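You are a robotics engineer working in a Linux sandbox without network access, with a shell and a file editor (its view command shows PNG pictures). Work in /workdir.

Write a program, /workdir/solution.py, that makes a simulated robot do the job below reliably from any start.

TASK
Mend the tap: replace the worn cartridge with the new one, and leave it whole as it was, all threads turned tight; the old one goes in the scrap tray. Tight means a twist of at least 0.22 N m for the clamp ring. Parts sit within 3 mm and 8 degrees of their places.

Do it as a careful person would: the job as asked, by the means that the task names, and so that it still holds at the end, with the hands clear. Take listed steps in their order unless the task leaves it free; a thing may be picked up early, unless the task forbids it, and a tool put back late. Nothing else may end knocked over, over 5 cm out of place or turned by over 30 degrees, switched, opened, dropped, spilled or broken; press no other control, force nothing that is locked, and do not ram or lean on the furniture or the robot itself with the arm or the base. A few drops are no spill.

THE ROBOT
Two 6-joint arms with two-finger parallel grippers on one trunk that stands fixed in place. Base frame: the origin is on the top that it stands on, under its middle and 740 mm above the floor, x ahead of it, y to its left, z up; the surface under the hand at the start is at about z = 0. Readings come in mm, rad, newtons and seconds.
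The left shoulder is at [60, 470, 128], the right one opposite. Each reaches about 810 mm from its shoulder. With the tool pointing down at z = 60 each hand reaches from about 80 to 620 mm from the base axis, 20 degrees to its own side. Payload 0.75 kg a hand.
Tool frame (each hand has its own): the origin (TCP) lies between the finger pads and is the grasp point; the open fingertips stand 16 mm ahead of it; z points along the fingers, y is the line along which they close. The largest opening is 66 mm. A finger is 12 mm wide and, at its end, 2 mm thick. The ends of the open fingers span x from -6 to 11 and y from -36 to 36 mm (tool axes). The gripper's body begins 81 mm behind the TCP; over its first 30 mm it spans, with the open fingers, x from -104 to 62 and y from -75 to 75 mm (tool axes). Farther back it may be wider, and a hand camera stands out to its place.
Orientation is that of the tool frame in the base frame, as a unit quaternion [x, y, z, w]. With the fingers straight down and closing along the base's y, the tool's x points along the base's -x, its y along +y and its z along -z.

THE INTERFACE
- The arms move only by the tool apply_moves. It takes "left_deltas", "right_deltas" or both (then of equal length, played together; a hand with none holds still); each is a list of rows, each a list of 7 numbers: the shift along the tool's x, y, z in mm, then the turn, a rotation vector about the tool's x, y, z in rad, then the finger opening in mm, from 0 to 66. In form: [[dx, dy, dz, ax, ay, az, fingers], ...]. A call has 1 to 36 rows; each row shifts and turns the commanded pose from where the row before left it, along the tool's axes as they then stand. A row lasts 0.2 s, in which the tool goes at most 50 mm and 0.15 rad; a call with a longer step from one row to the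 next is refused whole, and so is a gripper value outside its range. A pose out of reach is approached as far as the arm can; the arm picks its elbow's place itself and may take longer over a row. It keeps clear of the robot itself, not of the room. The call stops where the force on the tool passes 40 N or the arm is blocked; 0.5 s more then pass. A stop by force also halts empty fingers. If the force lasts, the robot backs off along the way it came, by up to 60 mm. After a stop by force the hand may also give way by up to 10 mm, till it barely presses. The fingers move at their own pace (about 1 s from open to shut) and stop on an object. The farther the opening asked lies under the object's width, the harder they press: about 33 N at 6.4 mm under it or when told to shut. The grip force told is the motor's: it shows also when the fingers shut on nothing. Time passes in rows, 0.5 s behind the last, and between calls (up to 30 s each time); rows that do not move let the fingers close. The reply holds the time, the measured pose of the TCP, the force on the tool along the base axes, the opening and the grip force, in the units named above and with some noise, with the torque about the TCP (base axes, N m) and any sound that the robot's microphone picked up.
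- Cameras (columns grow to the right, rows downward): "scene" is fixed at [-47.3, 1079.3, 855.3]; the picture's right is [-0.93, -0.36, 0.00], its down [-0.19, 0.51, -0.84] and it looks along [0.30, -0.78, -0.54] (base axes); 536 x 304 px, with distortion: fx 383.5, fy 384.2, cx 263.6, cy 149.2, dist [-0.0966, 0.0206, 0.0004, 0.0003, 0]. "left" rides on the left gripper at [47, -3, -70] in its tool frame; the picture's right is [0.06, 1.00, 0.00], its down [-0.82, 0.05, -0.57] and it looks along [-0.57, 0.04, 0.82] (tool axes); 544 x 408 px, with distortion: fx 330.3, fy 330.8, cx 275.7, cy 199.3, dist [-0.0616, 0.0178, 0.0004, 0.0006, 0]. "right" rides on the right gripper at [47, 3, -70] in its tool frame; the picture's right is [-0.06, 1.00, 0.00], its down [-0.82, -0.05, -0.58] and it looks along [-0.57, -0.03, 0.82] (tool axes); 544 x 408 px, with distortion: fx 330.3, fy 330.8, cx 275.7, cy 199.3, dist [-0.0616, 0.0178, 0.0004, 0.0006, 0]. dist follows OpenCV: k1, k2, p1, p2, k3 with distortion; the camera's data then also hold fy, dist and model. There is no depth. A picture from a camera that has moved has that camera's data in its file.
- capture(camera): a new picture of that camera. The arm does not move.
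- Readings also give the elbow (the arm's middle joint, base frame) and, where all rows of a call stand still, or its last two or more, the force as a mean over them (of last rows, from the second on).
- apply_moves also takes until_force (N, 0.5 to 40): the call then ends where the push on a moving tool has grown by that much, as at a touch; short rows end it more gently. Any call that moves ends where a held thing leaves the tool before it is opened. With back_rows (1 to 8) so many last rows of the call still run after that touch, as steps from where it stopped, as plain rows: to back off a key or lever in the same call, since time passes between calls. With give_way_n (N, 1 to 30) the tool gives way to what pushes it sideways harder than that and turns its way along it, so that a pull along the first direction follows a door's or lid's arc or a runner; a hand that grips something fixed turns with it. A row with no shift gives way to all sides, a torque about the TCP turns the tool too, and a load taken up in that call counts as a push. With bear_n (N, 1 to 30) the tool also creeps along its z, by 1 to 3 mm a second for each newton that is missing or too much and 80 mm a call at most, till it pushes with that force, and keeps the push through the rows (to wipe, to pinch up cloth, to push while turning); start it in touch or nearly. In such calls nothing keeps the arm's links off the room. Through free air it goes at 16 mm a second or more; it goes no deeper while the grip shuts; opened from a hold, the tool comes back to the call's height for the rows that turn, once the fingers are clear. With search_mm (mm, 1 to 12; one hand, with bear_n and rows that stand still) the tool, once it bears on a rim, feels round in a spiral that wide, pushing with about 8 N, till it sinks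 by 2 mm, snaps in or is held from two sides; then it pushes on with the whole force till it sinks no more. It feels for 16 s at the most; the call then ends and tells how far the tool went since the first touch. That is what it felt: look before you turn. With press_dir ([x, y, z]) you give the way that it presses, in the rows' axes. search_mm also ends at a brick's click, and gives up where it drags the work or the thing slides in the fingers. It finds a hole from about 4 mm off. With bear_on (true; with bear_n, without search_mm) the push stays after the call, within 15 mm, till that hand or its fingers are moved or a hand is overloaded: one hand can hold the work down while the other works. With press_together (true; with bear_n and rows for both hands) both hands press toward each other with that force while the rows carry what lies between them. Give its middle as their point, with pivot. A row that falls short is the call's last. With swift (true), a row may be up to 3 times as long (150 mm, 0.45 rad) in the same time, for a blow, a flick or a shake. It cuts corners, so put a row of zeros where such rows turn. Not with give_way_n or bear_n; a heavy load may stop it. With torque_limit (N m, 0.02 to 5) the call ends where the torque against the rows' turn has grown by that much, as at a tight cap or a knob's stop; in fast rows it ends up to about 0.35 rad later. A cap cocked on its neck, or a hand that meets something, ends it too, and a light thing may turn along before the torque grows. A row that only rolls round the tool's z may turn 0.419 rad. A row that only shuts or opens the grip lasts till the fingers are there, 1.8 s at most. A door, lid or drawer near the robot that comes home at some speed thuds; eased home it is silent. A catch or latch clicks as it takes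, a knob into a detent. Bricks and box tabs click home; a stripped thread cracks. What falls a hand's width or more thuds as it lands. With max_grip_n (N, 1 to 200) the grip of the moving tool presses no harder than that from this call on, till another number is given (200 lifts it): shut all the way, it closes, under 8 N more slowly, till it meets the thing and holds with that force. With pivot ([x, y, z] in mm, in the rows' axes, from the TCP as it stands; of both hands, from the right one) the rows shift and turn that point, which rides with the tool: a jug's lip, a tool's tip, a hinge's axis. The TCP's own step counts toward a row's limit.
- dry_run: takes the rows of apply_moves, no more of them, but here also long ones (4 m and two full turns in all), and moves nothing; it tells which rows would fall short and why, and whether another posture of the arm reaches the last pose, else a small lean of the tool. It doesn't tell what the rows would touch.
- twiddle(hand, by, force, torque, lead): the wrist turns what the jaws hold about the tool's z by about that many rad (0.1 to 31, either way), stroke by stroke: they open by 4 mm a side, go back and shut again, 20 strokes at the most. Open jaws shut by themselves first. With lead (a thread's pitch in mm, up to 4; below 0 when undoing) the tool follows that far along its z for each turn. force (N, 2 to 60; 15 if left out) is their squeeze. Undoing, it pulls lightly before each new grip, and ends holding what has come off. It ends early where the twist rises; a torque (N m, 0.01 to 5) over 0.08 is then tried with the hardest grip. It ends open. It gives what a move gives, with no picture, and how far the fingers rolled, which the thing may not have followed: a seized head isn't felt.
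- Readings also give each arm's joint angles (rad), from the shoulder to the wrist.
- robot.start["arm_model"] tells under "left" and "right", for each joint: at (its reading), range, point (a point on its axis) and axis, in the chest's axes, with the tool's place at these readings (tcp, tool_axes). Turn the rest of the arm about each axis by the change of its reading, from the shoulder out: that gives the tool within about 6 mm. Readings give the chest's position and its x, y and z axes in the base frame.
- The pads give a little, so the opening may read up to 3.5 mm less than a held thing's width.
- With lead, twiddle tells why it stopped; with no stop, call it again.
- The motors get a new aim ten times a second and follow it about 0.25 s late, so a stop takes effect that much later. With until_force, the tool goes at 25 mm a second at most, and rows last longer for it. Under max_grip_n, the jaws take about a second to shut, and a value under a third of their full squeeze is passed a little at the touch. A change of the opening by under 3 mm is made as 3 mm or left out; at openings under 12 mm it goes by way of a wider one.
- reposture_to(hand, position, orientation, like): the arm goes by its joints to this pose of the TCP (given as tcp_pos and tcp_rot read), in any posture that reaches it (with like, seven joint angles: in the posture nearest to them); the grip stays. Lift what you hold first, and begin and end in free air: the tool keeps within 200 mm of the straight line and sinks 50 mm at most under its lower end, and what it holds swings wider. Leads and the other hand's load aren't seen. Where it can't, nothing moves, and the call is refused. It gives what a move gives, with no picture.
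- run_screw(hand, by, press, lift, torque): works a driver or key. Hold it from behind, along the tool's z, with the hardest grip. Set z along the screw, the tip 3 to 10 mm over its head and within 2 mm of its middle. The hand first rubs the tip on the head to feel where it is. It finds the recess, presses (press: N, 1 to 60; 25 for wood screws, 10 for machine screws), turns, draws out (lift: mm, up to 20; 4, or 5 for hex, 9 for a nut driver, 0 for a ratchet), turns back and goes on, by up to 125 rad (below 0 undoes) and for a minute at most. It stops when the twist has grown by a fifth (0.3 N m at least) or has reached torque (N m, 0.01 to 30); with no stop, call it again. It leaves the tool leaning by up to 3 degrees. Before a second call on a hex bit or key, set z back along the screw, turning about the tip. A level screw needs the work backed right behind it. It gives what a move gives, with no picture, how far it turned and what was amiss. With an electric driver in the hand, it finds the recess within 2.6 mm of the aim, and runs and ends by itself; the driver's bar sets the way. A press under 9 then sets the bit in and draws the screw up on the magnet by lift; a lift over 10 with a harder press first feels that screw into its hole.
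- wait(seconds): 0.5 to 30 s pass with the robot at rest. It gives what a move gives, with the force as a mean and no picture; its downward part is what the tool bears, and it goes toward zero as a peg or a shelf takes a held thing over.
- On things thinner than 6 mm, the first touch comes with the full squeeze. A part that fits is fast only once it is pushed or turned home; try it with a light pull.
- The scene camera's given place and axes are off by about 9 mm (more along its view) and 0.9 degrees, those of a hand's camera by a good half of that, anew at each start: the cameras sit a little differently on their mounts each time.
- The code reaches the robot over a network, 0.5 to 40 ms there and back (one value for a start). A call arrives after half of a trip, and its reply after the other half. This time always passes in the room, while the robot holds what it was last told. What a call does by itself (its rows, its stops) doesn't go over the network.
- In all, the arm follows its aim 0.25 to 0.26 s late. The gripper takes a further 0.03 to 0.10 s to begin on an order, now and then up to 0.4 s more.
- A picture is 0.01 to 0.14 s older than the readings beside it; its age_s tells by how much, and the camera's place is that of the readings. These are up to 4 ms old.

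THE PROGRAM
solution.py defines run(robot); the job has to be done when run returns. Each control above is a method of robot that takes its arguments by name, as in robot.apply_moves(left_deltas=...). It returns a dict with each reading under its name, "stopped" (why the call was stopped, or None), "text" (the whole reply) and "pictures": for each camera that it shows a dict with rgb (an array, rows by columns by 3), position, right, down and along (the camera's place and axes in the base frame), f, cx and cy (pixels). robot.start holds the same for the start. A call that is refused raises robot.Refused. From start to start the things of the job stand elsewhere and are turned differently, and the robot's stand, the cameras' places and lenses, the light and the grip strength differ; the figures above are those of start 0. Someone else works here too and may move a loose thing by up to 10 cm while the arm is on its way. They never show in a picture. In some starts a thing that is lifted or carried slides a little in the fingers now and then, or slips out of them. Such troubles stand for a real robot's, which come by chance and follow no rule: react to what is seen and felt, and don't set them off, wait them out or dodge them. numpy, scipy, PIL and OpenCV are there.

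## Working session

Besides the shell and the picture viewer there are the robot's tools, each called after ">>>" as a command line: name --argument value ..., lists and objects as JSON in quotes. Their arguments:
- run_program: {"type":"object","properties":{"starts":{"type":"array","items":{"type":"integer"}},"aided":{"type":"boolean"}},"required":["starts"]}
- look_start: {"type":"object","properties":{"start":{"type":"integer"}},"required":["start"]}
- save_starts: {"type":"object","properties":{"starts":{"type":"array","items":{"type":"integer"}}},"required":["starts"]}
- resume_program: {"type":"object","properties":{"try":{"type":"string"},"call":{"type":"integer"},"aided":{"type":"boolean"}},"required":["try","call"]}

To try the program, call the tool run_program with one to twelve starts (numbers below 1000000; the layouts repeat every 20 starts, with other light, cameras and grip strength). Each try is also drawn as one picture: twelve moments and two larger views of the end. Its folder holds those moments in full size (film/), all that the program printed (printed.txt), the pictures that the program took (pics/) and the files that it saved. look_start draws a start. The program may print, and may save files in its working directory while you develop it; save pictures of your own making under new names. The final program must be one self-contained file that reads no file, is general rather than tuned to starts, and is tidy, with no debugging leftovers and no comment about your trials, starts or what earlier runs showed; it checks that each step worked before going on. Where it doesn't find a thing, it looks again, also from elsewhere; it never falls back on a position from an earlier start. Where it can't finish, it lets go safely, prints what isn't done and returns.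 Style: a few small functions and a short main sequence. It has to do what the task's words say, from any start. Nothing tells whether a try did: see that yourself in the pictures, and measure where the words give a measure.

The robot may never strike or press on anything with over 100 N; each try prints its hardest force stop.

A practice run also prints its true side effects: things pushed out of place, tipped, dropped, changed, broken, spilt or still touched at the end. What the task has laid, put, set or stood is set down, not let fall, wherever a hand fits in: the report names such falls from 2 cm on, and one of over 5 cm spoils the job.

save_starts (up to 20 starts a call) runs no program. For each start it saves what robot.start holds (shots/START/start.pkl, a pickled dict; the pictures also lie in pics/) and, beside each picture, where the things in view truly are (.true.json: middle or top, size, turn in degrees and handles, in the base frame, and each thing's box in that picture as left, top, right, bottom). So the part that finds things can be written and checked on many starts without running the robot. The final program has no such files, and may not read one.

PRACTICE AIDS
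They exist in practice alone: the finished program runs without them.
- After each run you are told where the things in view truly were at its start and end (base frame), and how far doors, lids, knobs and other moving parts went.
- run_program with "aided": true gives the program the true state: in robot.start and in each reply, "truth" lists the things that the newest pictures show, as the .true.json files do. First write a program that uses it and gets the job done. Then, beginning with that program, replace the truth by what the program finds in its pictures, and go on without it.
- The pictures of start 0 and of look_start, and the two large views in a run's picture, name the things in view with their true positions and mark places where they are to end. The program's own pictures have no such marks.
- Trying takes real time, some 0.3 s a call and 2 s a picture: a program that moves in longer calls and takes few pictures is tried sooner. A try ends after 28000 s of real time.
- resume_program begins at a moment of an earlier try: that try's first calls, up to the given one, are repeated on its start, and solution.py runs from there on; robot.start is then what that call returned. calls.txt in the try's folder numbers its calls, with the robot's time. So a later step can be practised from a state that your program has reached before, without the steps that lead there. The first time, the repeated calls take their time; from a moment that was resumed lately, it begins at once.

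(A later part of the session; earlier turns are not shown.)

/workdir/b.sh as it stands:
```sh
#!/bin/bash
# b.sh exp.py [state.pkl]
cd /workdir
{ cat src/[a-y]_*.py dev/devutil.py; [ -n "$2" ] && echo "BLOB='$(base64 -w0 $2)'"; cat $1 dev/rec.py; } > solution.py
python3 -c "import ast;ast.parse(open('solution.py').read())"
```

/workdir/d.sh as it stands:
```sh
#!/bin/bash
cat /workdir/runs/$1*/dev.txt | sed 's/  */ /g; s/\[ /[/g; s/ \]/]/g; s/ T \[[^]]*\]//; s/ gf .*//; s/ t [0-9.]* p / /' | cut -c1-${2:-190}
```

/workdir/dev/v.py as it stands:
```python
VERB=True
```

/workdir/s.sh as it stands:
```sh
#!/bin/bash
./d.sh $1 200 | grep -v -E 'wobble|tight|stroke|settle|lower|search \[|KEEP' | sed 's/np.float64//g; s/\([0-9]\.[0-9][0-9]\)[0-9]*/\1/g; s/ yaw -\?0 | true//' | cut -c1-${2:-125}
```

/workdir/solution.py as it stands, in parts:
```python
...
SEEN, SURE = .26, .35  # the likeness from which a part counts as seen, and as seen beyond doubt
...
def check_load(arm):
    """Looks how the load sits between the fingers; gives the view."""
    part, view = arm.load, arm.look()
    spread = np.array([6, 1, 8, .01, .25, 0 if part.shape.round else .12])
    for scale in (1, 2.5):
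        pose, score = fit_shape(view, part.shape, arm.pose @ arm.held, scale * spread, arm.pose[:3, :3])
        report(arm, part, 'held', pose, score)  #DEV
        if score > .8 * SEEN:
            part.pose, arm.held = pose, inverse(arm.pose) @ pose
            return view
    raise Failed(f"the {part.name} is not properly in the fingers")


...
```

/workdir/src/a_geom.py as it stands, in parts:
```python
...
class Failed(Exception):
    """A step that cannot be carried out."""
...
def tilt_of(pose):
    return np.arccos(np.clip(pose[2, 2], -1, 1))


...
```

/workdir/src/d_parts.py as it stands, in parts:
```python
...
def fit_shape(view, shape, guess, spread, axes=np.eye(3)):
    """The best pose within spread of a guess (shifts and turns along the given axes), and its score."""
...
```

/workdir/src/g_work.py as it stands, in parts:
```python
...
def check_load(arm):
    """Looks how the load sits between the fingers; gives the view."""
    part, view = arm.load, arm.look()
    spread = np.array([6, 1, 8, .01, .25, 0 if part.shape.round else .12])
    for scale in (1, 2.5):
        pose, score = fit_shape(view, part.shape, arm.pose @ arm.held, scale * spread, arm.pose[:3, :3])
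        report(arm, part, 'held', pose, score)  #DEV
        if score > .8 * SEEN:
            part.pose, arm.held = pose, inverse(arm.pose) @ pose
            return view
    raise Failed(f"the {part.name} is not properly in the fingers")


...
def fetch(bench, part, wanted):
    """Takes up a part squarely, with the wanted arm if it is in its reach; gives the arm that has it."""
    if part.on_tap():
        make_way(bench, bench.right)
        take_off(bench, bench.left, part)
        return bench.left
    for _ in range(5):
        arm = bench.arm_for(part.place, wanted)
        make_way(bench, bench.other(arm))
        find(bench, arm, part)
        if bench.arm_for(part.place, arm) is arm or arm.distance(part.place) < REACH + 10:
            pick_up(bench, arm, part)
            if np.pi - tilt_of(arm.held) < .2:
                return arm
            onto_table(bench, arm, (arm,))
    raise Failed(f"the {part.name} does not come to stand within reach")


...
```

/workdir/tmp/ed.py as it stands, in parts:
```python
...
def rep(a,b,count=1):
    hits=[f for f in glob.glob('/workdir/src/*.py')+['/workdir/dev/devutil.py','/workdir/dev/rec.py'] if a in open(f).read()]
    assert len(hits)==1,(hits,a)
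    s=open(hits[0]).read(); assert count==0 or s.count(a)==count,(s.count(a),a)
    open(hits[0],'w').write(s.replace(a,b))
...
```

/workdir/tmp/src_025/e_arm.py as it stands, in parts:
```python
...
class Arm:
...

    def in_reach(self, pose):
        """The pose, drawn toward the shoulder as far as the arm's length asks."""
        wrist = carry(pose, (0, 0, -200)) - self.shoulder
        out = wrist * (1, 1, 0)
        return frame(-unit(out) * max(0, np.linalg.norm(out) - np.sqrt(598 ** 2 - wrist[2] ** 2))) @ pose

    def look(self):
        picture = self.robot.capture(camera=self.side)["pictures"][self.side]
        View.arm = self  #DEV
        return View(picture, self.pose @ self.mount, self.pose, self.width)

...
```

```bash
cd /workdir && time timeout 560 python3 tmp/t20.py $(ls runs | grep -E '^02[45]_') 2>&1 | cut -c1-170
```

```text
024_start100 198 worn local 0.44 [0.44 0.42 0.41 0.4  0.2  0.23 0.21 0.19] tilt 0 axis [0. 0.] [-1.9 -2.9  0.3] true tilt 0 7s
024_start100 224 new local 0.48 [0.48 0.47 0.47 0.48 0.19 0.22 0.21 0.19] tilt 0 axis [0. 0.] [-2.1  0.9  0.3] true tilt 0 6s
024_start100 252 new local 0.40 [0.4  0.4  0.41 0.41 0.21 0.22 0.22 0.21] tilt 0 axis [ 0. -0.] [-3.4  1.6  0.3] true tilt 0 7s
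024_start102 181 worn local 0.42 [0.43 0.42 0.39 0.41 0.24 0.22 0.29 0.23] tilt 0 axis [ 0. -0.] [ 3.2 -5.6  0.3] true tilt 0 7s
024_start102 226 new local 0.42 [0.41 0.41 0.41 0.42 0.22 0.24 0.23 0.23] tilt 0 axis [-0. -0.] [-2.1  2.   0.2] true tilt 0 7s
024_start102 253 new local 0.42 [0.41 0.43 0.4  0.4  0.21 0.21 0.24 0.23] tilt 0 axis [-0.  0.] [-0.3  1.1  0.3] true tilt 0 8s
024_start117 198 worn local 0.47 [0.47 0.45 0.46 0.45 0.28 0.35 0.21 0.35] tilt 0 axis [ 0. -0.] [1.2 0.2 0.3] true tilt 0 7s
024_start117 225 new local 0.44 [0.43 0.43 0.43 0.42 0.25 0.23 0.22 0.26] tilt 0 axis [0. 0.] [-1.5  0.6  0.3] true tilt 0 7s
024_start117 252 new local 0.44 [0.44 0.41 0.41 0.41 0.17 0.19 0.22 0.2 ] tilt 0 axis [0. 0.] [ 0.5 -1.7  0.3] true tilt 0 6s
024_start118 188 worn local 0.45 [0.44 0.42 0.41 0.41 0.19 0.3  0.21 0.29] tilt 0 axis [ 0. -0.] [-1.3 -1.6  0.3] true tilt 0 7s
024_start118 214 new local 0.39 [0.4  0.42 0.39 0.38 0.18 0.19 0.21 0.2 ] tilt 0 axis [-0. -0.] [ 1.1 -0.5  0.2] true tilt 0 7s
024_start119 191 worn local 0.45 [0.46 0.44 0.46 0.44 0.27 0.29 0.23 0.24] tilt 0 axis [ 0. -0.] [ 0.4 -0.9  0.3] true tilt 0 8s
024_start119 218 new local 0.39 [0.37 0.36 0.41 0.39 0.21 0.23 0.21 0.21] tilt 0 axis [ 0. -0.] [ 0.1 -1.1  0.2] true tilt 0 8s
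024_start119 244 new local 0.43 [0.42 0.4  0.44 0.43 0.19 0.21 0.19 0.19] tilt 0 axis [ 0. -0.] [-3.   0.5  0.2] true tilt 0 7s
024_start120 182 worn local 0.45 [0.45 0.44 0.42 0.43 0.19 0.23 0.21 0.21] tilt 0 axis [-0.  0.] [ 0.6 -0.4  0.2] true tilt 0 7s
024_start120 214 new local 0.40 [0.42 0.4  0.41 0.42 0.22 0.24 0.23 0.21] tilt 0 axis [-0. -0.] [-0.5  0.8  0.3] true tilt 0 7s
024_start120 241 new local 0.43 [0.42 0.43 0.43 0.43 0.23 0.24 0.25 0.23] tilt 0 axis [-0. -0.] [-2.2 -1.7  0.3] true tilt 0 7s
024_start121 190 new local 0.40 [0.41 0.41 0.42 0.43 0.18 0.19 0.2  0.18] tilt 0 axis [ 0. -0.] [-0.  -1.3  0.3] true tilt 0 6s
024_start121 217 new local 0.41 [0.4  0.4  0.41 0.41 0.2  0.19 0.23 0.19] tilt 0 axis [0. 0.] [-0.4 -0.4  0.2] true tilt 0 7s
024_start122 182 worn local 0.44 [0.44 0.43 0.41 0.43 0.23 0.2  0.27 0.22] tilt 0 axis [-0. -0.] [ 0.9 -2.8  0.2] true tilt 0 7s
024_start122 210 new local 0.38 [0.37 0.38 0.37 0.38 0.24 0.16 0.2  0.24] tilt 0 axis [0. 0.] [-1.3  1.2  0.2] true tilt 0 7s
024_start122 238 new local 0.45 [0.41 0.44 0.41 0.41 0.23 0.21 0.22 0.24] tilt 0 axis [-0. -0.] [0.3 1.2 0.3] true tilt 0 7s
024_start123 185 worn local 0.47 [0.47 0.44 0.45 0.44 0.24 0.23 0.21 0.24] tilt 0 axis [0. 0.] [0.7 1.1 0.3] true tilt 0 7s
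024_start123 214 new local 0.39 [0.38 0.39 0.38 0.37 0.19 0.19 0.23 0.24] tilt 0 axis [0. 0.] [-1.6 -1.   0.3] true tilt 0 7s
024_start123 241 new local 0.43 [0.4  0.38 0.43 0.4  0.21 0.21 0.19 0.2 ] tilt 0 axis [-0. -0.] [-1.6 -1.4  0.3] true tilt 0 7s
024_start124 191 worn local 0.48 [0.47 0.43 0.46 0.43 0.24 0.31 0.24 0.3 ] tilt 0 axis [ 0. -0.] [-1.  -0.6  0.3] true tilt 0 7s
024_start124 218 new local 0.41 [0.41 0.4  0.37 0.37 0.2  0.22 0.18 0.21] tilt 0 axis [0. 0.] [-0.4 -3.4  0.3] true tilt 0 7s
024_start124 247 new local 0.43 [0.43 0.43 0.42 0.41 0.2  0.2  0.18 0.19] tilt 0 axis [ 0. -0.] [-0.5 -2.5  0.3] true tilt 0 7s
024_start125 185 worn local 0.45 [0.45 0.43 0.44 0.43 0.2  0.19 0.22 0.21] tilt 0 axis [0. 0.] [0.1 2.3 0.2] true tilt 0 8s
024_start125 214 new local 0.38 [0.38 0.38 0.37 0.36 0.18 0.18 0.23 0.23] tilt 0 axis [-0. -0.] [-0.5 -1.3  0.2] true tilt 0 7s
024_start126 203 worn local 0.42 [0.41 0.39 0.39 0.39 0.26 0.3  0.21 0.25] tilt 0 axis [-0.  0.] [ 0.3 -2.   0.2] true tilt 0 7s
024_start126 229 new local 0.39 [0.39 0.38 0.38 0.4  0.19 0.18 0.22 0.19] tilt 0 axis [ 0. -0.] [ 1.  -1.8  0.2] true tilt 0 7s
024_start126 257 new local 0.43 [0.4  0.4  0.42 0.4  0.2  0.18 0.2  0.19] tilt 0 axis [-0.  0.] [-0.3 -0.3  0.3] true tilt 0 7s
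025_start127 178 worn local 0.49 [0.49 0.45 0.47 0.46 0.25 0.3  0.21 0.25] tilt 0 axis [ 0. -0.] [ 0.7 -0.5  0.3] true tilt 0 7s
025_start127 213 new local 0.42 [0.41 0.41 0.42 0.44 0.2  0.21 0.19 0.2 ] tilt 0 axis [ 0. -0.] [-0.5 -1.   0.3] true tilt 0 7s
025_start127 240 new local 0.44 [0.41 0.39 0.39 0.43 0.19 0.21 0.2  0.2 ] tilt 0 axis [0. 0.] [-1.2 -0.3  0.3] true tilt 0 7s
025_start128 185 worn local 0.42 [0.42 0.4  0.39 0.39 0.24 0.36 0.25 0.38] tilt 0 axis [-0. -0.] [ 0.2 -1.5  0.2] true tilt 0 7s
025_start128 213 new local 0.45 [0.45 0.45 0.43 0.45 0.22 0.24 0.22 0.22] tilt 0 axis [-0. -0.] [-2.5 -2.7  0.2] true tilt 0 7s
025_start128 239 new local 0.44 [0.41 0.42 0.4  0.43 0.19 0.19 0.2  0.19] tilt 0 axis [-0.  0.] [-0.7  0.1  0.2] true tilt 0 7s
025_start129 199 worn local 0.47 [0.47 0.44 0.43 0.43 0.24 0.3  0.22 0.25] tilt 0 axis [0. 0.] [ 0.4 -1.5  0.3] true tilt 0 7s
025_start129 231 new local 0.42 [0.42 0.43 0.42 0.44 0.23 0.22 0.21 0.23] tilt 0 axis [ 0. -0.] [-1.9 -1.1  0.2] true tilt 0 7s
025_start130 182 worn local 0.45 [0.44 0.42 0.41 0.41 0.25 0.29 0.23 0.23] tilt 0 axis [-0. -0.] [ 0.6 -1.9  0.2] true tilt 0 7s
025_start130 219 new local 0.36 [0.36 0.37 0.35 0.39 0.21 0.24 0.19 0.2 ] tilt 0 axis [-0. -0.] [-1.1 -1.1  0.3] true tilt 0 8s
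025_start131 214 worn local 0.44 [0.44 0.41 0.43 0.41 0.27 0.35 0.23 0.33] tilt 0 axis [ 0. -0.] [ 0.6 -0.5  0.3] true tilt 0 8s
025_start131 247 new local 0.42 [0.41 0.41 0.42 0.43 0.21 0.22 0.22 0.23] tilt 0 axis [ 0. -0.] [ 1.  -1.   0.3] true tilt 0 7s
025_start131 273 new local 0.42 [0.42 0.4  0.39 0.43 0.23 0.24 0.22 0.19] tilt 0 axis [0. 0.] [ 0.2 -2.7  0.3] true tilt 0 8s
025_start132 198 worn local 0.46 [0.46 0.43 0.45 0.44 0.27 0.3  0.24 0.26] tilt 0 axis [-0. -0.] [-0.2 -0.3  0.2] true tilt 0 8s
025_start132 234 new local 0.40 [0.44 0.44 0.41 0.41 0.22 0.24 0.23 0.2 ] tilt 0 axis [-0. -0.] [ 0.3 -3.3  0.2] true tilt 0 7s
025_start133 189 worn local 0.43 [0.43 0.42 0.43 0.42 0.22 0.18 0.2  0.23] tilt 0 axis [ 0. -0.] [-0.3  1.2  0.3] true tilt 0 8s
025_start133 218 new local 0.40 [0.4  0.41 0.4  0.41 0.22 0.21 0.22 0.22] tilt 0 axis [ 0. -0.] [1.9 0.7 0.2] true tilt 0 8s
025_start134 191 worn local 0.45 [0.46 0.46 0.46 0.45 0.24 0.26 0.26 0.27] tilt 0 axis [-0.  0.] [ 0.5 -1.6  0.3] true tilt 0 8s
025_start134 219 new local 0.45 [0.44 0.43 0.46 0.42 0.21 0.23 0.24 0.24] tilt 0 axis [-0. -0.] [-0.3 -1.2  0.3] true tilt 0 7s
025_start134 253 new local 0.40 [0.4  0.4  0.4  0.39 0.18 0.2  0.19 0.18] tilt 0 axis [-0.  0.] [-4.3 -1.3  0.2] true tilt 0 8s
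025_start135 184 worn local 0.46 [0.46 0.44 0.44 0.45 0.26 0.3  0.21 0.24] tilt 0 axis [-0. -0.] [ 0.5 -3.1  0.2] true tilt 0 8s
025_start135 218 new local 0.43 [0.43 0.43 0.43 0.45 0.22 0.23 0.22 0.22] tilt 0 axis [-0. -0.] [ 0.4 -1.4  0.3] true tilt 0 7s
025_start135 245 new local 0.42 [0.38 0.38 0.36 0.41 0.19 0.21 0.17 0.2 ] tilt 0 axis [ 0. -0.] [-0.2 -1.6  0.3] true tilt 0 7s
025_start136 210 worn local 0.45 [0.45 0.43 0.42 0.43 0.18 0.26 0.21 0.23] tilt 0 axis [-0. -0.] [-1.  -3.4  0.3] true tilt 0 7s
025_start136 242 new local 0.45 [0.45 0.45 0.43 0.43 0.2  0.18 0.22 0.19] tilt 0 axis [-0. -0.] [ 0.6 -4.2  0.2] true tilt 0 7s
025_start136 270 new local 0.41 [0.4  0.41 0.41 0.4  0.2  0.21 0.23 0.19] tilt 0 axis [0. 0.] [ 3.1 -1.2  0.2] true tilt 0 7s
025_start137 192 worn local 0.48 [0.48 0.44 0.47 0.44 0.27 0.31 0.24 0.31] tilt 0 axis [-0.  0.] [-0.1 -1.6  0.2] true tilt 0 8s
025_start137 226 new local 0.44 [0.44 0.43 0.42 0.42 0.21 0.2  0.19 0.21] tilt 0 axis [-0. -0.] [-0.3 -0.6  0.2] true tilt 0 7s
025_start137 255 new local 0.44 [0.44 0.42 0.4  0.41 0.18 0.19 0.2  0.19] tilt 0 axis [0. 0.] [-0.3 -0.9  0.3] true tilt 0 8s
025_start138 187 worn local 0.45 [0.45 0.42 0.41 0.41 0.27 0.26 0.25 0.23] tilt 0 axis [-0. -0.] [ 0.2 -1.3  0.2] true tilt 0 7s
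025_start138 219 new local 0.40 [0.41 0.42 0.39 0.39 0.21 0.21 0.25 0.22] tilt 0 axis [0. 0.] [0.4 0.8 0.3] true tilt 0 7s
real	4m15.870s
user	7m14.174s
sys	0m32.175s
```

```bash
cd /workdir/tmp && cat ed.py && cat > e40.py <<'EOF'
from ed import *
rep('g_work.py','''    """Looks how the load sits between the fingers; gives the view."""
    part, view = arm.load, arm.look()
''','''    """Looks how the load sits between the fingers, which may hide it in a slanting grip; gives the view."""
    part, view = arm.load, arm.look()
    part.pose = arm.pose @ arm.held
''')
rep('g_work.py','''fit_shape(view, part.shape, arm.pose @ arm.held, scale * spread''','''fit_shape(view, part.shape, part.pose, scale * spread''')
rep('g_work.py','''    raise Failed(f"the {part.name} is not properly in the fingers")
''','''    if arm.holds_squarely():
        raise Failed(f"the {part.name} is not properly in the fingers")
    return view
''')
rep('g_work.py','''if np.pi - tilt_of(arm.held) < .2:''','''if arm.holds_squarely():''')
rep('e_arm.py','''    def in_reach(self''','''    def holds_squarely(self):
        return tilt_of(self.held) > np.pi - .2

    def in_reach(self''')
EOF
python3 e40.py && cd .. && ./b.sh dev/v.py runs/030_start133/keep_326.pkl
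```

```text
import glob
def rep(a,b,count=1):
    hits=[f for f in glob.glob('/workdir/src/*.py')+['/workdir/dev/devutil.py','/workdir/dev/rec.py'] if a in open(f).read()]
    assert len(hits)==1,(hits,a)
    s=open(hits[0]).read(); assert count==0 or s.count(a)==count,(s.count(a),a)
    open(hits[0],'w').write(s.replace(a,b))
def fn(name,text):
    """replace a top-level function or a method"""
    import re
    for f in glob.glob('/workdir/src/*.py'):
        s=open(f).read(); m=re.search(r'^( *)(def|class) %s[(:]'%name,s,re.M)
        if m:
            e=re.search(r'\n+(?= {0,%d}\S|\Z)'%len(m[1]),s[m.end():]); text=text.strip('\n')
            open(f,'w').write(s[:m.start()]+text+s[m.end()+(e.start() if text else e.end()):]); return
    raise KeyError(name)Traceback (most recent call last):
  File "/workdir/tmp/e40.py", line 2, in <module>
    rep('g_work.py','''    """Looks how the load sits between the fingers; gives the view."""
    ~~~^^^^^^^^^^^^^^^^^^^^^^^^^^^^^^^^^^^^^^^^^^^^^^^^^^^^^^^^^^^^^^^^^^^^^^^^^^^^^^^^^^^^^^
        part, view = arm.load, arm.look()
        ^^^^^^^^^^^^^^^^^^^^^^^^^^^^^^^^^
    ...<2 lines>...
        part.pose = arm.pose @ arm.held
        ^^^^^^^^^^^^^^^^^^^^^^^^^^^^^^^
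    ''')
    ^^^^
  File "/workdir/tmp/ed.py", line 4, in rep
    assert len(hits)==1,(hits,a)
           ^^^^^^^^^^^^
AssertionError: ([], 'g_work.py')
```

>>> resume_program --try "030_start133" --call 326 --aided true

```text
start 133: the program ran to its end; ended at 548 s after 56 calls; force stops 0; side effects: none; picture: runs/033_start133/film.png
truly, at the start (base frame, mm): new cartridge middle [275.0, 117.0, 33.0], turned 7.0 degrees; tap lever middle [270.0, 0.0, 157.0], turned -90.0 degrees; chrome shroud middle [300.0, 0.0, 115.0], turned -90.0 degrees; scrap tray middle [193.0, -197.0, 13.0], turned -51.0 degrees; leaflet middle [547.0, 146.0, 133.0], turned -97.0 degrees
truly, at the end (base frame, mm): new cartridge middle [285.0, 274.0, 33.0], turned -31.0 degrees; tap lever middle [205.0, 196.0, 18.0], turned -90.0 degrees; clamp ring middle [323.0, 191.0, 17.0], turned -167.0 degrees; chrome shroud middle [193.0, 110.0, 23.0], turned -90.0 degrees; worn cartridge middle [193.0, -198.0, 37.0], turned 79.0 degrees; scrap tray top [193.0, -197.0, 4.0], turned -51.0 degrees; scrap tray middle [193.0, -197.0, 13.0], turned -51.0 degrees; leaflet middle [547.0, 146.0, 133.0], turned -97.0 degrees
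14 Trying again: the new cartridge is not properly in the fingers.
19 Trying again: the new cartridge is not properly in the fingers.
22 Trying again: the new cartridge is not properly in the fingers.
25 Trying again: the new cartridge is not properly in the fingers.
28 Trying again: the new cartridge is not properly in the fingers.
31 Trying again: the new cartridge is not properly in the fingers.
31 Stopped, as the new cartridge is not properly in the fingers. Not done:
```

```bash
cd /workdir/tmp && sed -i "s/rep('[a-z_]*\.py',/rep(/" e40.py && python3 e40.py && cd .. && ./b.sh dev/v.py runs/030_start133/keep_326.pkl && grep -n holds_squarely solution.py
```

```text
609:    def holds_squarely(self):
974:    if arm.holds_squarely():
1346:            if arm.holds_squarely():
```

>>> resume_program --try "030_start133" --call 326 --aided true

```text
start 133: the program ran to its end; ended at 1013 s after 397 calls; force stops 0; side effects: none; picture: runs/034_start133/film.png
truly, at the start (base frame, mm): new cartridge middle [275.0, 117.0, 33.0], turned 7.0 degrees; tap lever middle [270.0, 0.0, 157.0], turned -90.0 degrees; chrome shroud middle [300.0, 0.0, 115.0], turned -90.0 degrees; scrap tray middle [193.0, -197.0, 13.0], turned -51.0 degrees; leaflet middle [547.0, 146.0, 133.0], turned -97.0 degrees
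truly, at the end (base frame, mm): new cartridge middle [342.0, 405.0, 33.0], turned 58.0 degrees; tap lever middle [205.0, 196.0, 18.0], turned -90.0 degrees; clamp ring middle [323.0, 191.0, 17.0], turned -167.0 degrees; chrome shroud middle [193.0, 110.0, 23.0], turned -90.0 degrees; worn cartridge middle [193.0, -198.0, 37.0], turned 79.0 degrees; scrap tray top [193.0, -197.0, 4.0], turned -51.0 degrees; scrap tray middle [193.0, -197.0, 13.0], turned -51.0 degrees; leaflet middle [547.0, 146.0, 133.0], turned -97.0 degrees
48 Trying again: the new cartridge finds no place on the table.
100 Trying again: the new cartridge finds no place on the table.
153 Trying again: the new cartridge finds no place on the table.
220 Trying again: the new cartridge finds no place on the table.
269 Trying again: the new cartridge finds no place on the table.
319 Trying again: the new cartridge finds no place on the table.
319 Stopped, as the new cartridge finds no place on the table. Not done:
```

```bash
cd /workdir && ./d.sh 034 150 | sed -n 12,60p
```

```text
[14] held new l 0.23 [33.2 272.2 8.6] tilt [-56.8 -4.2] ERR [12.4 1.7 -0.3] yaw 170 | true tilt 90 hand [-46.5 0.8 53.7]
[17] held new l 0.14 [-2.4 282.3 67.5] tilt [-4.1 -1.2] ERR [9.7 1.7 -17.2] yaw 127 | true tilt 13 hand [-51. 2.4 53.5]
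[17] held new l 0.22 [-3.2 283.1 53.5] tilt [-1.7 -4.2] ERR [10.3 0.9 -31.3] yaw 131 | true tilt 13 hand [-58.8 4. 65.1]
[17] ground table 18 21
[19] held new l 0.15 [88.8 131.4 60.3] tilt [1.2 -14.] ERR [2.3 5.7 -30.1] yaw 135 | true tilt 15 hand [-60.2 6.6 62.2]
[19] held new l 0.18 [94.8 128.7 38.9] tilt [-5.7 -6.2] ERR [4.7 7.5 -51.] yaw 123 | true tilt 15 hand [-71.9 3.1 81.]
[19] ground table 8 11
[21] held new l 0.17 [-97.8 272.5 79.8] tilt [-5.9 -1.1] ERR [5.9 9.4 -36.1] yaw 125 | true tilt 13 hand [-63.7 2.1 68.4]
[21] held new l 0.18 [-93.9 269.9 62.5] tilt [-9.6 -1.7] ERR [7.8 6.3 -53.7] yaw 120 | true tilt 13 hand [-73.3 0.4 83.5]
[21] ground table 0 26
[23] held new l 0.19 [-105.5 284.4 25.3] tilt [-3.3 -3.8] ERR [3.7 10.7 -31.5] yaw 125 | true tilt 13 hand [-61.4 3.4 64.5]
[23] held new l 0.18 [-102.4 282. 3.] tilt [-6.3 -4.] ERR [5.1 8.1 -53.9] yaw 123 | true tilt 13 hand [-73.9 3. 83.3]
[23] ground table 3 12
[24] settle 1 [0.9 -0.23 1.24] [0.03 0.05 -0.37]
[25] lower l [-108.59 276.92 91.26] tilt [-39.67 -2.52] yaw 83.3 F [1.7 1.1 4.5] w 10.9
[26] lower l [-108.35 276.2 88.13] tilt [-39.65 -2.62] yaw 83.6 F [0.4 1.8 4.8] w 10.9
[27] lower l [-109.42 276.77 85.2] tilt [-39.71 -2.63] yaw 83.5 F [0.5 0.5 6.] w 10.9
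[28] lower l [-109.36 276.04 82.16] tilt [-39.68 -2.6] yaw 83.5 F [0.9 2.2 4.8] w 10.9
[29] lower l [-109.97 276.32 79.41] tilt [-39.66 -2.57] yaw 83.4 F [1.1 2.4 5.7] w 10.9
[30] lower l [-110.44 275.62 75.46] tilt [-39.63 -2.31] yaw 83.2 F [1.4 0.9 4.6] w 10.9
[31] lower l [-110.22 275.91 72.72] tilt [-39.52 -2.38] yaw 83.2 F [1.7 0.9 4.8] w 10.9
[32] held new l 0.16 [-99.8 279.9 -23.2] tilt [-4.2 -0.7] ERR [4.9 10. -39.] yaw 123 | true tilt 13 hand [-64.7 2.5 71.6]
[32] held new l 0.19 [-96.4 284.8 -36.] tilt [-9. -7.5] ERR [5.5 11. -52.2] yaw 122 | true tilt 13 hand [-77. 1.3 78.4]
[36] held new l 0.16 [-189.1 123.8 74.1] tilt [-6.5 0.4] ERR [9. 6.3 -35.8] yaw 125 | true tilt 13 hand [-65.8 2.7 68.1]
[36] held new l 0.18 [-186.8 124.1 67.3] tilt [-9.3 0.1] ERR [9.6 6.4 -42.8] yaw 125 | true tilt 13 hand [-71.6 2.2 72.4]
[36] ground table 0 15
[38] held new l 0.17 [-197.1 129.4 22.8] tilt [-6.5 -1.1] ERR [8.9 7. -36.] yaw 125 | true tilt 13 hand [-65.7 2.7 68.1]
[38] held new l 0.21 [-199.3 124.7 8.8] tilt [-0. 7.5] ERR [10.5 7.3 -50.4] yaw 123 | true tilt 13 hand [-70.6 3.6 82.2]
[38] ground table 0 17
[40] settle 2 [0.05 -0.74 0.94] [0.04 -0.13 0.13]
[41] lower l [-208.64 131.62 90.53] tilt [-35.44 18.11] yaw 52.9 F [1.4 0. 4.1] w 10.9
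[42] lower l [-208.45 131.31 88.09] tilt [-35.48 17.94] yaw 52.9 F [0.7 0.4 4.5] w 10.9
[43] lower l [-208.69 131.44 85.32] tilt [-35.45 17.94] yaw 52.9 F [0.9 0.5 5.3] w 10.9
[44] lower l [-208.58 131.83 82.] tilt [-35.45 17.91] yaw 53.0 F [0.6 -0.8 4.3] w 10.9
[45] lower l [-208.24 131.04 79.44] tilt [-35.42 17.87] yaw 53.1 F [1.2 0.1 4.1] w 10.9
[46] lower l [-208.13 131.53 76.02] tilt [-35.5 17.78] yaw 53.2 F [1.5 0.5 4.6] w 10.9
[47] lower l [-208.3 131.27 72.87] tilt [-35.45 17.78] yaw 53.2 F [1.8 -0.3 4.9] w 10.9
[48] held new l 0.16 [-197.4 130.5 -18.5] tilt [-4.2 1.1] ERR [8. 7.4 -33.3] yaw 123 | true tilt 13 hand [-62.4 2.5 67.5]
[48] held new l 0.17 [-197.6 127. -38.1] tilt [-4.5 2.4] ERR [7.7 4.6 -53.] yaw 124 | true tilt 13 hand [-72.6 3. 84.6]
[48] Trying again: the new cartridge finds no place on the table.
[48] BRING new cartridge to_tap
[53] held new l 0.12 [64. 280.4 49.] tilt [-2.8 -5.5] ERR [8.2 5.5 -38.8] yaw 129 | true tilt 12 hand [-66.5 4.9 67.6]
[53] held new l 0.12 [68.2 281.4 40.7] tilt [-13.8 -11.1] ERR [6. 3.2 -48.3] yaw 126 | true tilt 12 hand [-74.5 3.2 72.1]
[53] ground table 0 3
[55] held new l 0.13 [76.5 276.3 26.1] tilt [-10.6 -10.1] ERR [6.1 2.7 -34.4] yaw 127 | true tilt 13 hand [-63.8 3.4 63.9]
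[55] held new l 0.16 [80.1 276.6 14.4] tilt [-14.5 -10.3] ERR [7.6 2.8 -46.5] yaw 123 | true tilt 13 hand [-73.1 2.3 71.7]
[55] ground table 7 13
[59] held new l 0.19 [-162.2 33.4 84.6] tilt [-8.4 0.2] ERR [8.8 6.8 -34.4] yaw 123 | true tilt 14 hand [-65. 2.2 67.4]
[59] held new l 0.20 [-161. 34. 83.7] tilt [-10.5 -0.3] ERR [8.8 7. -35.4] yaw 120 | true tilt 14 hand [-66.4 1.8 67.5]
```

```bash
cd /workdir/tmp && cat > e41.py <<'EOF'
from ed import *
rep('''        if score > .8 * SEEN:
''','''        if score > (.8 * SEEN if arm.holds_squarely() else SURE):
''')
EOF
python3 e41.py && cd .. && ./b.sh dev/v.py runs/030_start133/keep_326.pkl && grep -c holds_squarely solution.py; ./d.sh 029 150 | grep held | head -60 | cut -c1-150
```

```text
4
[21] held ring l 0.47 [55. 128.6 33.9] tilt [0.5 0.] ERR [-5.8 1.6 -0.1] yaw -0 | true tilt 180 hand [-12.1 -0.8 -0.4]
[24] held ring l 0.54 [-59.1 214.5 105.4] tilt [54.5 16.] ERR [-1. 0.3 -0.9] yaw 0 | true tilt 97 hand [-8.2 0.2 -4.4]
[26] held ring l 0.53 [-59.2 213.2 54.8] tilt [54.6 15.] ERR [-1. -0.3 -0.8] yaw 0 | true tilt 98 hand [-8.2 0.6 -4.3]
[33] held ring l 0.47 [-60.6 213.7 25.4] tilt [54.6 15.1] ERR [-0.3 0.1 -1.2] yaw 0 | true tilt 98 hand [-8.1 0.8 -4.5]
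[48] held ring l 0.40 [-70.9 236.9 22.5] tilt [55.5 14.2] ERR [-0.4 0.1 0.3] yaw 0 | true tilt 90 hand [-10.9 -0.5 18.6]
[52] held ring l 0.53 [-44. 221.8 75.9] tilt [7.1 3.6] ERR [-0.9 0.9 -1.2] yaw -0 | true tilt 8 hand [-10.7 -0.5 18.8]
[54] held ring l 0.59 [-46.5 217.3 30.1] tilt [8.6 5.4] ERR [-0.9 -0.1 -1.2] yaw -0 | true tilt 10 hand [-10.8 -0.3 19.]
[61] held ring l 0.63 [-45.6 217.3 1.5] tilt [4.7 3.3] ERR [-1.2 0.3 -0.6] yaw -0 | true tilt 6 hand [-10.1 -0.2 19.7]
[75] held ring l 0.51 [-44.4 216.9 0.1] tilt [0.4 -0.2] ERR [-0.2 -0.2 0.1] yaw 0 | true tilt 0 hand [2.5 -0.4 26.3]
[78] held ring l 0.56 [2.9 3.8 185.1] tilt [0.1 -0.4] ERR [-0.1 -0.3 1.1] yaw 0 | true tilt 1 hand [2.9 -0. 26.1]
[82] held ring l 0.50 [0.4 -0.9 121.4] tilt [0.2 -0.4] ERR [-0.5 -0. 0.4] yaw 0 | true tilt 1 hand [3. -0.1 26.]
[84] held ring l 0.45 [-0.1 -1.5 111.8] tilt [-0.2 -0.1] ERR [-0.2 -0.5 0.8] yaw 0 | true tilt 1 hand [2.8 -0. 26.2]
[86] held ring l 0.48 [-0.3 -0.5 102.9] tilt [0.4 0.2] ERR [-0.2 -0.4 0.9] yaw 0 | true tilt 0 hand [3.4 -0.2 26.5]
[139] held shroud l 0.35 [46.8 212.9 45.4] tilt [-0.2 0.9] ERR [0.7 -0.8 -0.6] yaw 0 | true tilt 180 hand [-13.4 0.1 -11.]
[142] held shroud l 0.50 [-27.5 199.7 105.1] tilt [-0.9 56.7] ERR [0.1 0.5 -2.2] yaw 0 | true tilt 98 hand [-13.4 0. -11.1]
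[144] held shroud l 0.42 [-26.2 192.9 55.] tilt [-1. 56.8] ERR [0.4 -1.3 -6.] yaw 0 | true tilt 100 hand [-17.3 0.3 -8.5]
[152] held shroud l 0.44 [-29.9 197. 24.7] tilt [-0.3 57.] ERR [0. -1.1 -6.7] yaw 0 | true tilt 101 hand [-18.4 0.5 -6.7]
[156] held shroud l 0.51 [70.7 108.9 113.] tilt [-27.9 49.1] ERR [-0.5 -0.4 -0.9] yaw 0 | true tilt 100 hand [-13.4 0. -11.]
[158] held shroud l 0.48 [73. 109.1 55.3] tilt [-29.4 49.] ERR [-0.8 -0.2 -1.5] yaw 0 | true tilt 95 hand [-13.4 -0. -11.1]
[166] held shroud l 0.49 [74.8 107.8 28.1] tilt [-28.6 49.4] ERR [-0.6 -0.4 -0.2] yaw 0 | true tilt 95 hand [-12.9 -0.1 -12.4]
[181] held shroud l 0.35 [80.2 108.4 26.9] tilt [-29.3 49.2] ERR [-0.6 1.1 0.8] yaw 0 | true tilt 90 hand [-19.1 -0.6 23.1]
[184] held shroud l 0.59 [-27.3 216.6 80.7] tilt [-8.9 6.] ERR [0.1 0. -0.7] yaw -0 | true tilt 11 hand [-18.4 -0.3 25.2]
[186] held shroud l 0.62 [-21.5 215.9 32.3] tilt [-11.3 5.8] ERR [1. 0.2 -1.3] yaw -0 | true tilt 13 hand [-18.5 -0.1 25.2]
[193] held shroud l 0.60 [-24.9 217.7 4.2] tilt [-11.4 5.8] ERR [0.6 0.1 -1.3] yaw -0 | true tilt 12 hand [-18.6 0. 25.]
[208] held shroud l 0.58 [-30.6 221.1 -0.1] tilt [-0. -0.] ERR [1.4 0.1 -0.1] yaw 0 | true tilt 0 hand [2.5 0.1 34.6]
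[211] held shroud l 0.53 [3.7 2.1 182.9] tilt [-0.5 0.] ERR [0.5 0.1 -0.1] yaw 0 | true tilt 1 hand [2.6 0. 34.7]
[216] held shroud l 0.51 [0.6 -0.8 128.6] tilt [0.1 -0.] ERR [0.6 0.2 0.6] yaw 0 | true tilt 0 hand [2.7 0.1 34.6]
[218] held shroud l 0.51 [0.2 -0.4 116.2] tilt [-0. 0.1] ERR [0.2 -0.4 0.2] yaw 0 | true tilt 0 hand [2.7 0.1 34.6]
[220] held shroud l 0.50 [0.4 -0.3 104.6] tilt [0.1 -0.1] ERR [0.4 -0.3 0.6] yaw 0 | true tilt 0 hand [2.7 0.1 34.6]
[222] held shroud l 0.45 [0.1 -0.7 95.2] tilt [-0.1 0.] ERR [0.1 -0.7 1.2] yaw 0 | true tilt 0 hand [2.6 0.1 34.4]
[256] held lever l 0.50 [-27.7 129.2 0.3] tilt [0.2 0.3] ERR [0.4 0.3 0.3] yaw -0 | true tilt 0 hand [2.1 -0.2 23.6]
[259] held lever l 0.45 [1.2 2.3 185.6] tilt [-0.5 0.1] ERR [0. -0.5 0.3] yaw -0 | true tilt 1 hand [2. 0.1 23.5]
[263] held lever l 0.46 [0.5 -0.5 156.5] tilt [-0.3 -0.4] ERR [0.4 -0.6 0.4] yaw -0 | true tilt 0 hand [1.9 0.1 23.5]
[265] held lever l 0.47 [0.2 -0.1 151.1] tilt [0.2 -0.9] ERR [0.2 -0.4 1.2] yaw 0 | true tilt 0 hand [2.1 0.3 23.4]
[267] held lever l 0.47 [-0.1 -0.4 141.] tilt [0.4 -0.6] ERR [0.1 -0.6 0.2] yaw 0 | true tilt 0 hand [2.1 0.1 23.6]
```

>>> resume_program --try "030_start133" --call 326 --aided true

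```text
start 133: the program ran to its end; ended at 895 s after 217 calls; force stops 0; side effects: none; picture: runs/035_start133/film.png
truly, at the start (base frame, mm): new cartridge middle [275.0, 117.0, 33.0], turned 7.0 degrees; tap lever middle [270.0, 0.0, 157.0], turned -90.0 degrees; chrome shroud middle [300.0, 0.0, 115.0], turned -90.0 degrees; scrap tray middle [193.0, -197.0, 13.0], turned -51.0 degrees; leaflet middle [547.0, 146.0, 133.0], turned -97.0 degrees
truly, at the end (base frame, mm): tap lever middle [270.0, 0.0, 157.0], turned -89.0 degrees; chrome shroud middle [300.0, 0.0, 115.0], turned -94.0 degrees; worn cartridge middle [193.0, -198.0, 37.0], turned 79.0 degrees; scrap tray top [193.0, -197.0, 4.0], turned -51.0 degrees; scrap tray middle [193.0, -197.0, 13.0], turned -51.0 degrees; leaflet middle [547.0, 146.0, 133.0], turned -97.0 degrees
```

```bash
cd /workdir && ./s.sh 035 140 | head -40; ./b.sh dev/v.py runs/025_start132/keep_269.pkl
```

```text
[0] BRING new cartridge to_tap
[4] search 89 new l 0.37 [22.5 272.5 15.1] tilt [-57.1 -4.6] ERR [1.4 2.9 2.6] yaw 130 | true tilt 90 
[6] search 90 new l 0.34 [20.3 272.5 15.1] tilt [-56.8 -7.4] ERR [-0.6 1.2 2.6] yaw 26 | true tilt 90 
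[7] grip [3.14 0.87] 72.8
[9] locate new l 0.35 [24.3 270.6 12.9] tilt [-57.1 -4.7] ERR [3.2 0.9 0.4] yaw 47 | true tilt 90 
[12] locate new l 0.37 [23. 270.9 13.8] tilt [-57.1 -5.1] ERR [1.9 0.9 1.3] yaw 56 | true tilt 90 
[14] held new l 0.13 [29.2 274.8 7.8] tilt [-56. -9.] ERR [8.9 1.7 -0.1] yaw -149 | true tilt 90 hand [-41.7 2.7 50.6]
[14] held new l 0.18 [41. 273.2 7.8] tilt [-56.9 -3.8] ERR [20.1 2.9 -1.6] yaw 152 | true tilt 90 hand [-50.6 0.2 58.]
[17] held new l 0.05 [-6. 282.6 72.4] tilt [-4.3 -0.6] ERR [7. 2.4 -3.3] yaw 127 | true tilt 13 hand [-38.6 2.3 43.8]
[17] held new l 0.11 [-4.9 281.2 55.8] tilt [-3.1 -1.] ERR [8.8 0.8 -19.9] yaw 129 | true tilt 13 hand [-49.6 1.9 56.3]
[17] ground table 0 0
[19] held new l 0.11 [-7.5 275.4 24.8] tilt [-7.2 -0.8] ERR [6.8 2. -9.] yaw 124 | true tilt 10 hand [-45.1 0.7 45.2]
[19] held new l 0.07 [-7.9 277.4 13.2] tilt [-5.3 -6.2] ERR [7.5 0.9 -20.7] yaw 127 | true tilt 10 hand [-52.3 2.9 54.3]
[19] ground table 0 4
[27] held new l 0.05 [-11.2 274.2 -2.7] tilt [-4.5 0.1] ERR [6.6 1.3 -4.4] yaw 123 | true tilt 10 hand [-40.9 -0.4 43.5]
[27] held new l 0.12 [-8.2 276.7 -13.4] tilt [-7.9 -4.9] ERR [7.6 1. -15.4] yaw 129 | true tilt 10 hand [-50.1 2.2 49.8]
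[31] search 0 new l 0.40 [-8.2 275.8 -0.] tilt [0. 0.] ERR [3.5 4.1 0.2] yaw -179 | true tilt 0 
[33] search 0 new l 0.54 [-9.2 275.4 -0.] tilt [0. 0.] ERR [2.5 3.7 0.2] yaw -178 | true tilt 0 
[35] locate new l 0.45 [-8.2 275.6 -1.3] tilt [-0. 0.] ERR [3.5 3.9 -1.1] yaw -179 | true tilt 0 
[35] key [-0.11 -0.01 2.53 0.02]
[36] grip [0. 0.] 0.0
[38] locate new l 0.51 [-8.4 275.2 -0.4] tilt [-0. -0.] ERR [1.8 0.9 -0.2] tilt 0 
[42] locate new l 0.62 [-8.7 275.4 -0.3] tilt [0. -0.] ERR [1.5 1.1 -0.1] yaw -1 | true tilt 0 
[44] held new l 0.60 [-9. 275.4 -0.7] tilt [-0.1 0.4] ERR [1.2 0.3 -0.4] tilt 0 hand [1.9 -0.1 64.]
[47] held new l 0.56 [26. -1.4 137.7] tilt [-0.2 0.9] ERR [1.5 0.1 -0.1] yaw -1 | true tilt 1 hand [2. 0. 64.3]
[52] held new l 0.56 [0.7 -0.5 102.1] tilt [-0.2 -0.4] ERR [1.1 -0.8 1.3] yaw -1 | true tilt 0 hand [2. 0.1 63.3]
[54] held new l 0.57 [0.6 -0.6 95.8] tilt [0.3 -0.2] ERR [1.3 -0.8 0.1] yaw 1 | true tilt 1 hand [2.1 -0. 63.9]
[56] held new l 0.51 [0.8 -0.4 93.6] tilt [-0.6 -0.1] ERR [1. -0.5 1.9] tilt 0 hand [2. 0.3 62.9]
[70] locate new l 0.57 [0.5 -0.5 92.3] tilt [0.6 -0.2] ERR [0.3 -0.6 0.5] yaw 1 | true tilt 1 
[70] BRING ring to_tap
[75] locate ring l 0.57 [24.5 191.6 -0.] tilt [0. 0.] ERR [1.5 0.6 -0.] tilt 0 
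[76] grip [0. 0.] 0.0
[78] locate ring l 0.57 [24.6 190.9 -0.7] tilt [-0. -0.] ERR [1.6 -0.1 -0.7] tilt 0 
[81] locate ring l 0.56 [24. 190.6 -0.3] tilt [-0. 0.] ERR [1. -0.4 -0.3] tilt 0 
[83] held ring l 0.56 [24. 190.3 -0.3] tilt [0.2 0.1] ERR [1.1 -0.7 -0.3] tilt 0 hand [3.6 0.1 26.]
[86] held ring l 0.52 [19.9 -1.9 186.8] tilt [-1.3 1.8] ERR [1.5 -0.3 0.8] tilt 2 hand [3.5 -0.2 26.]
[90] held ring l 0.47 [-0.3 -0.7 121.3] tilt [1.4 -0.4] ERR [0.1 0.1 1.3] tilt 1 hand [4.3 -0. 25.6]
[92] held ring l 0.42 [0. -0.1 109.2] tilt [0.9 -1.2] ERR [0.3 -0.4 0.2] tilt 1 hand [3.8 0.2 25.8]
[94] held ring l 0.45 [0.6 -0.2 102.9] tilt [0.4 -0.4] ERR [0.8 -0.4 0.9] tilt 0 hand [3.8 0.2 25.9]
[116] !! stopped in row 30 (left hand): the torque grew by the amount asked; the commanded pose is now the measured one 
```

>>> resume_program --try "025_start132" --call 291 --aided true

```text
start 132: the program ran to its end; ended at 912 s after 238 calls; force stops 7, the hardest at 48 N; side effects: none; picture: runs/036_start132/film.png
truly, at the start (base frame, mm): new cartridge middle [72.0, 73.0, 33.0], turned -47.0 degrees; tap lever middle [270.0, 100.0, 157.0], turned -90.0 degrees; chrome shroud middle [300.0, 100.0, 115.0], turned -90.0 degrees; scrap tray top [166.0, -187.0, 4.0], turned -70.0 degrees; leaflet middle [466.0, 373.0, 133.0], turned -82.0 degrees; scrap tray middle [166.0, -187.0, 13.0], turned -70.0 degrees
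truly, at the end (base frame, mm): tap lever middle [270.0, 100.0, 157.0], turned -90.0 degrees; chrome shroud middle [300.0, 100.0, 115.0], turned -97.0 degrees; worn cartridge middle [168.0, -187.0, 37.0], turned -94.0 degrees; scrap tray top [166.0, -187.0, 4.0], turned -70.0 degrees; scrap tray middle [166.0, -187.0, 13.0], turned -70.0 degrees; leaflet middle [466.0, 373.0, 133.0], turned -82.0 degrees
38 Trying again: the hand does not get to the ring.
```

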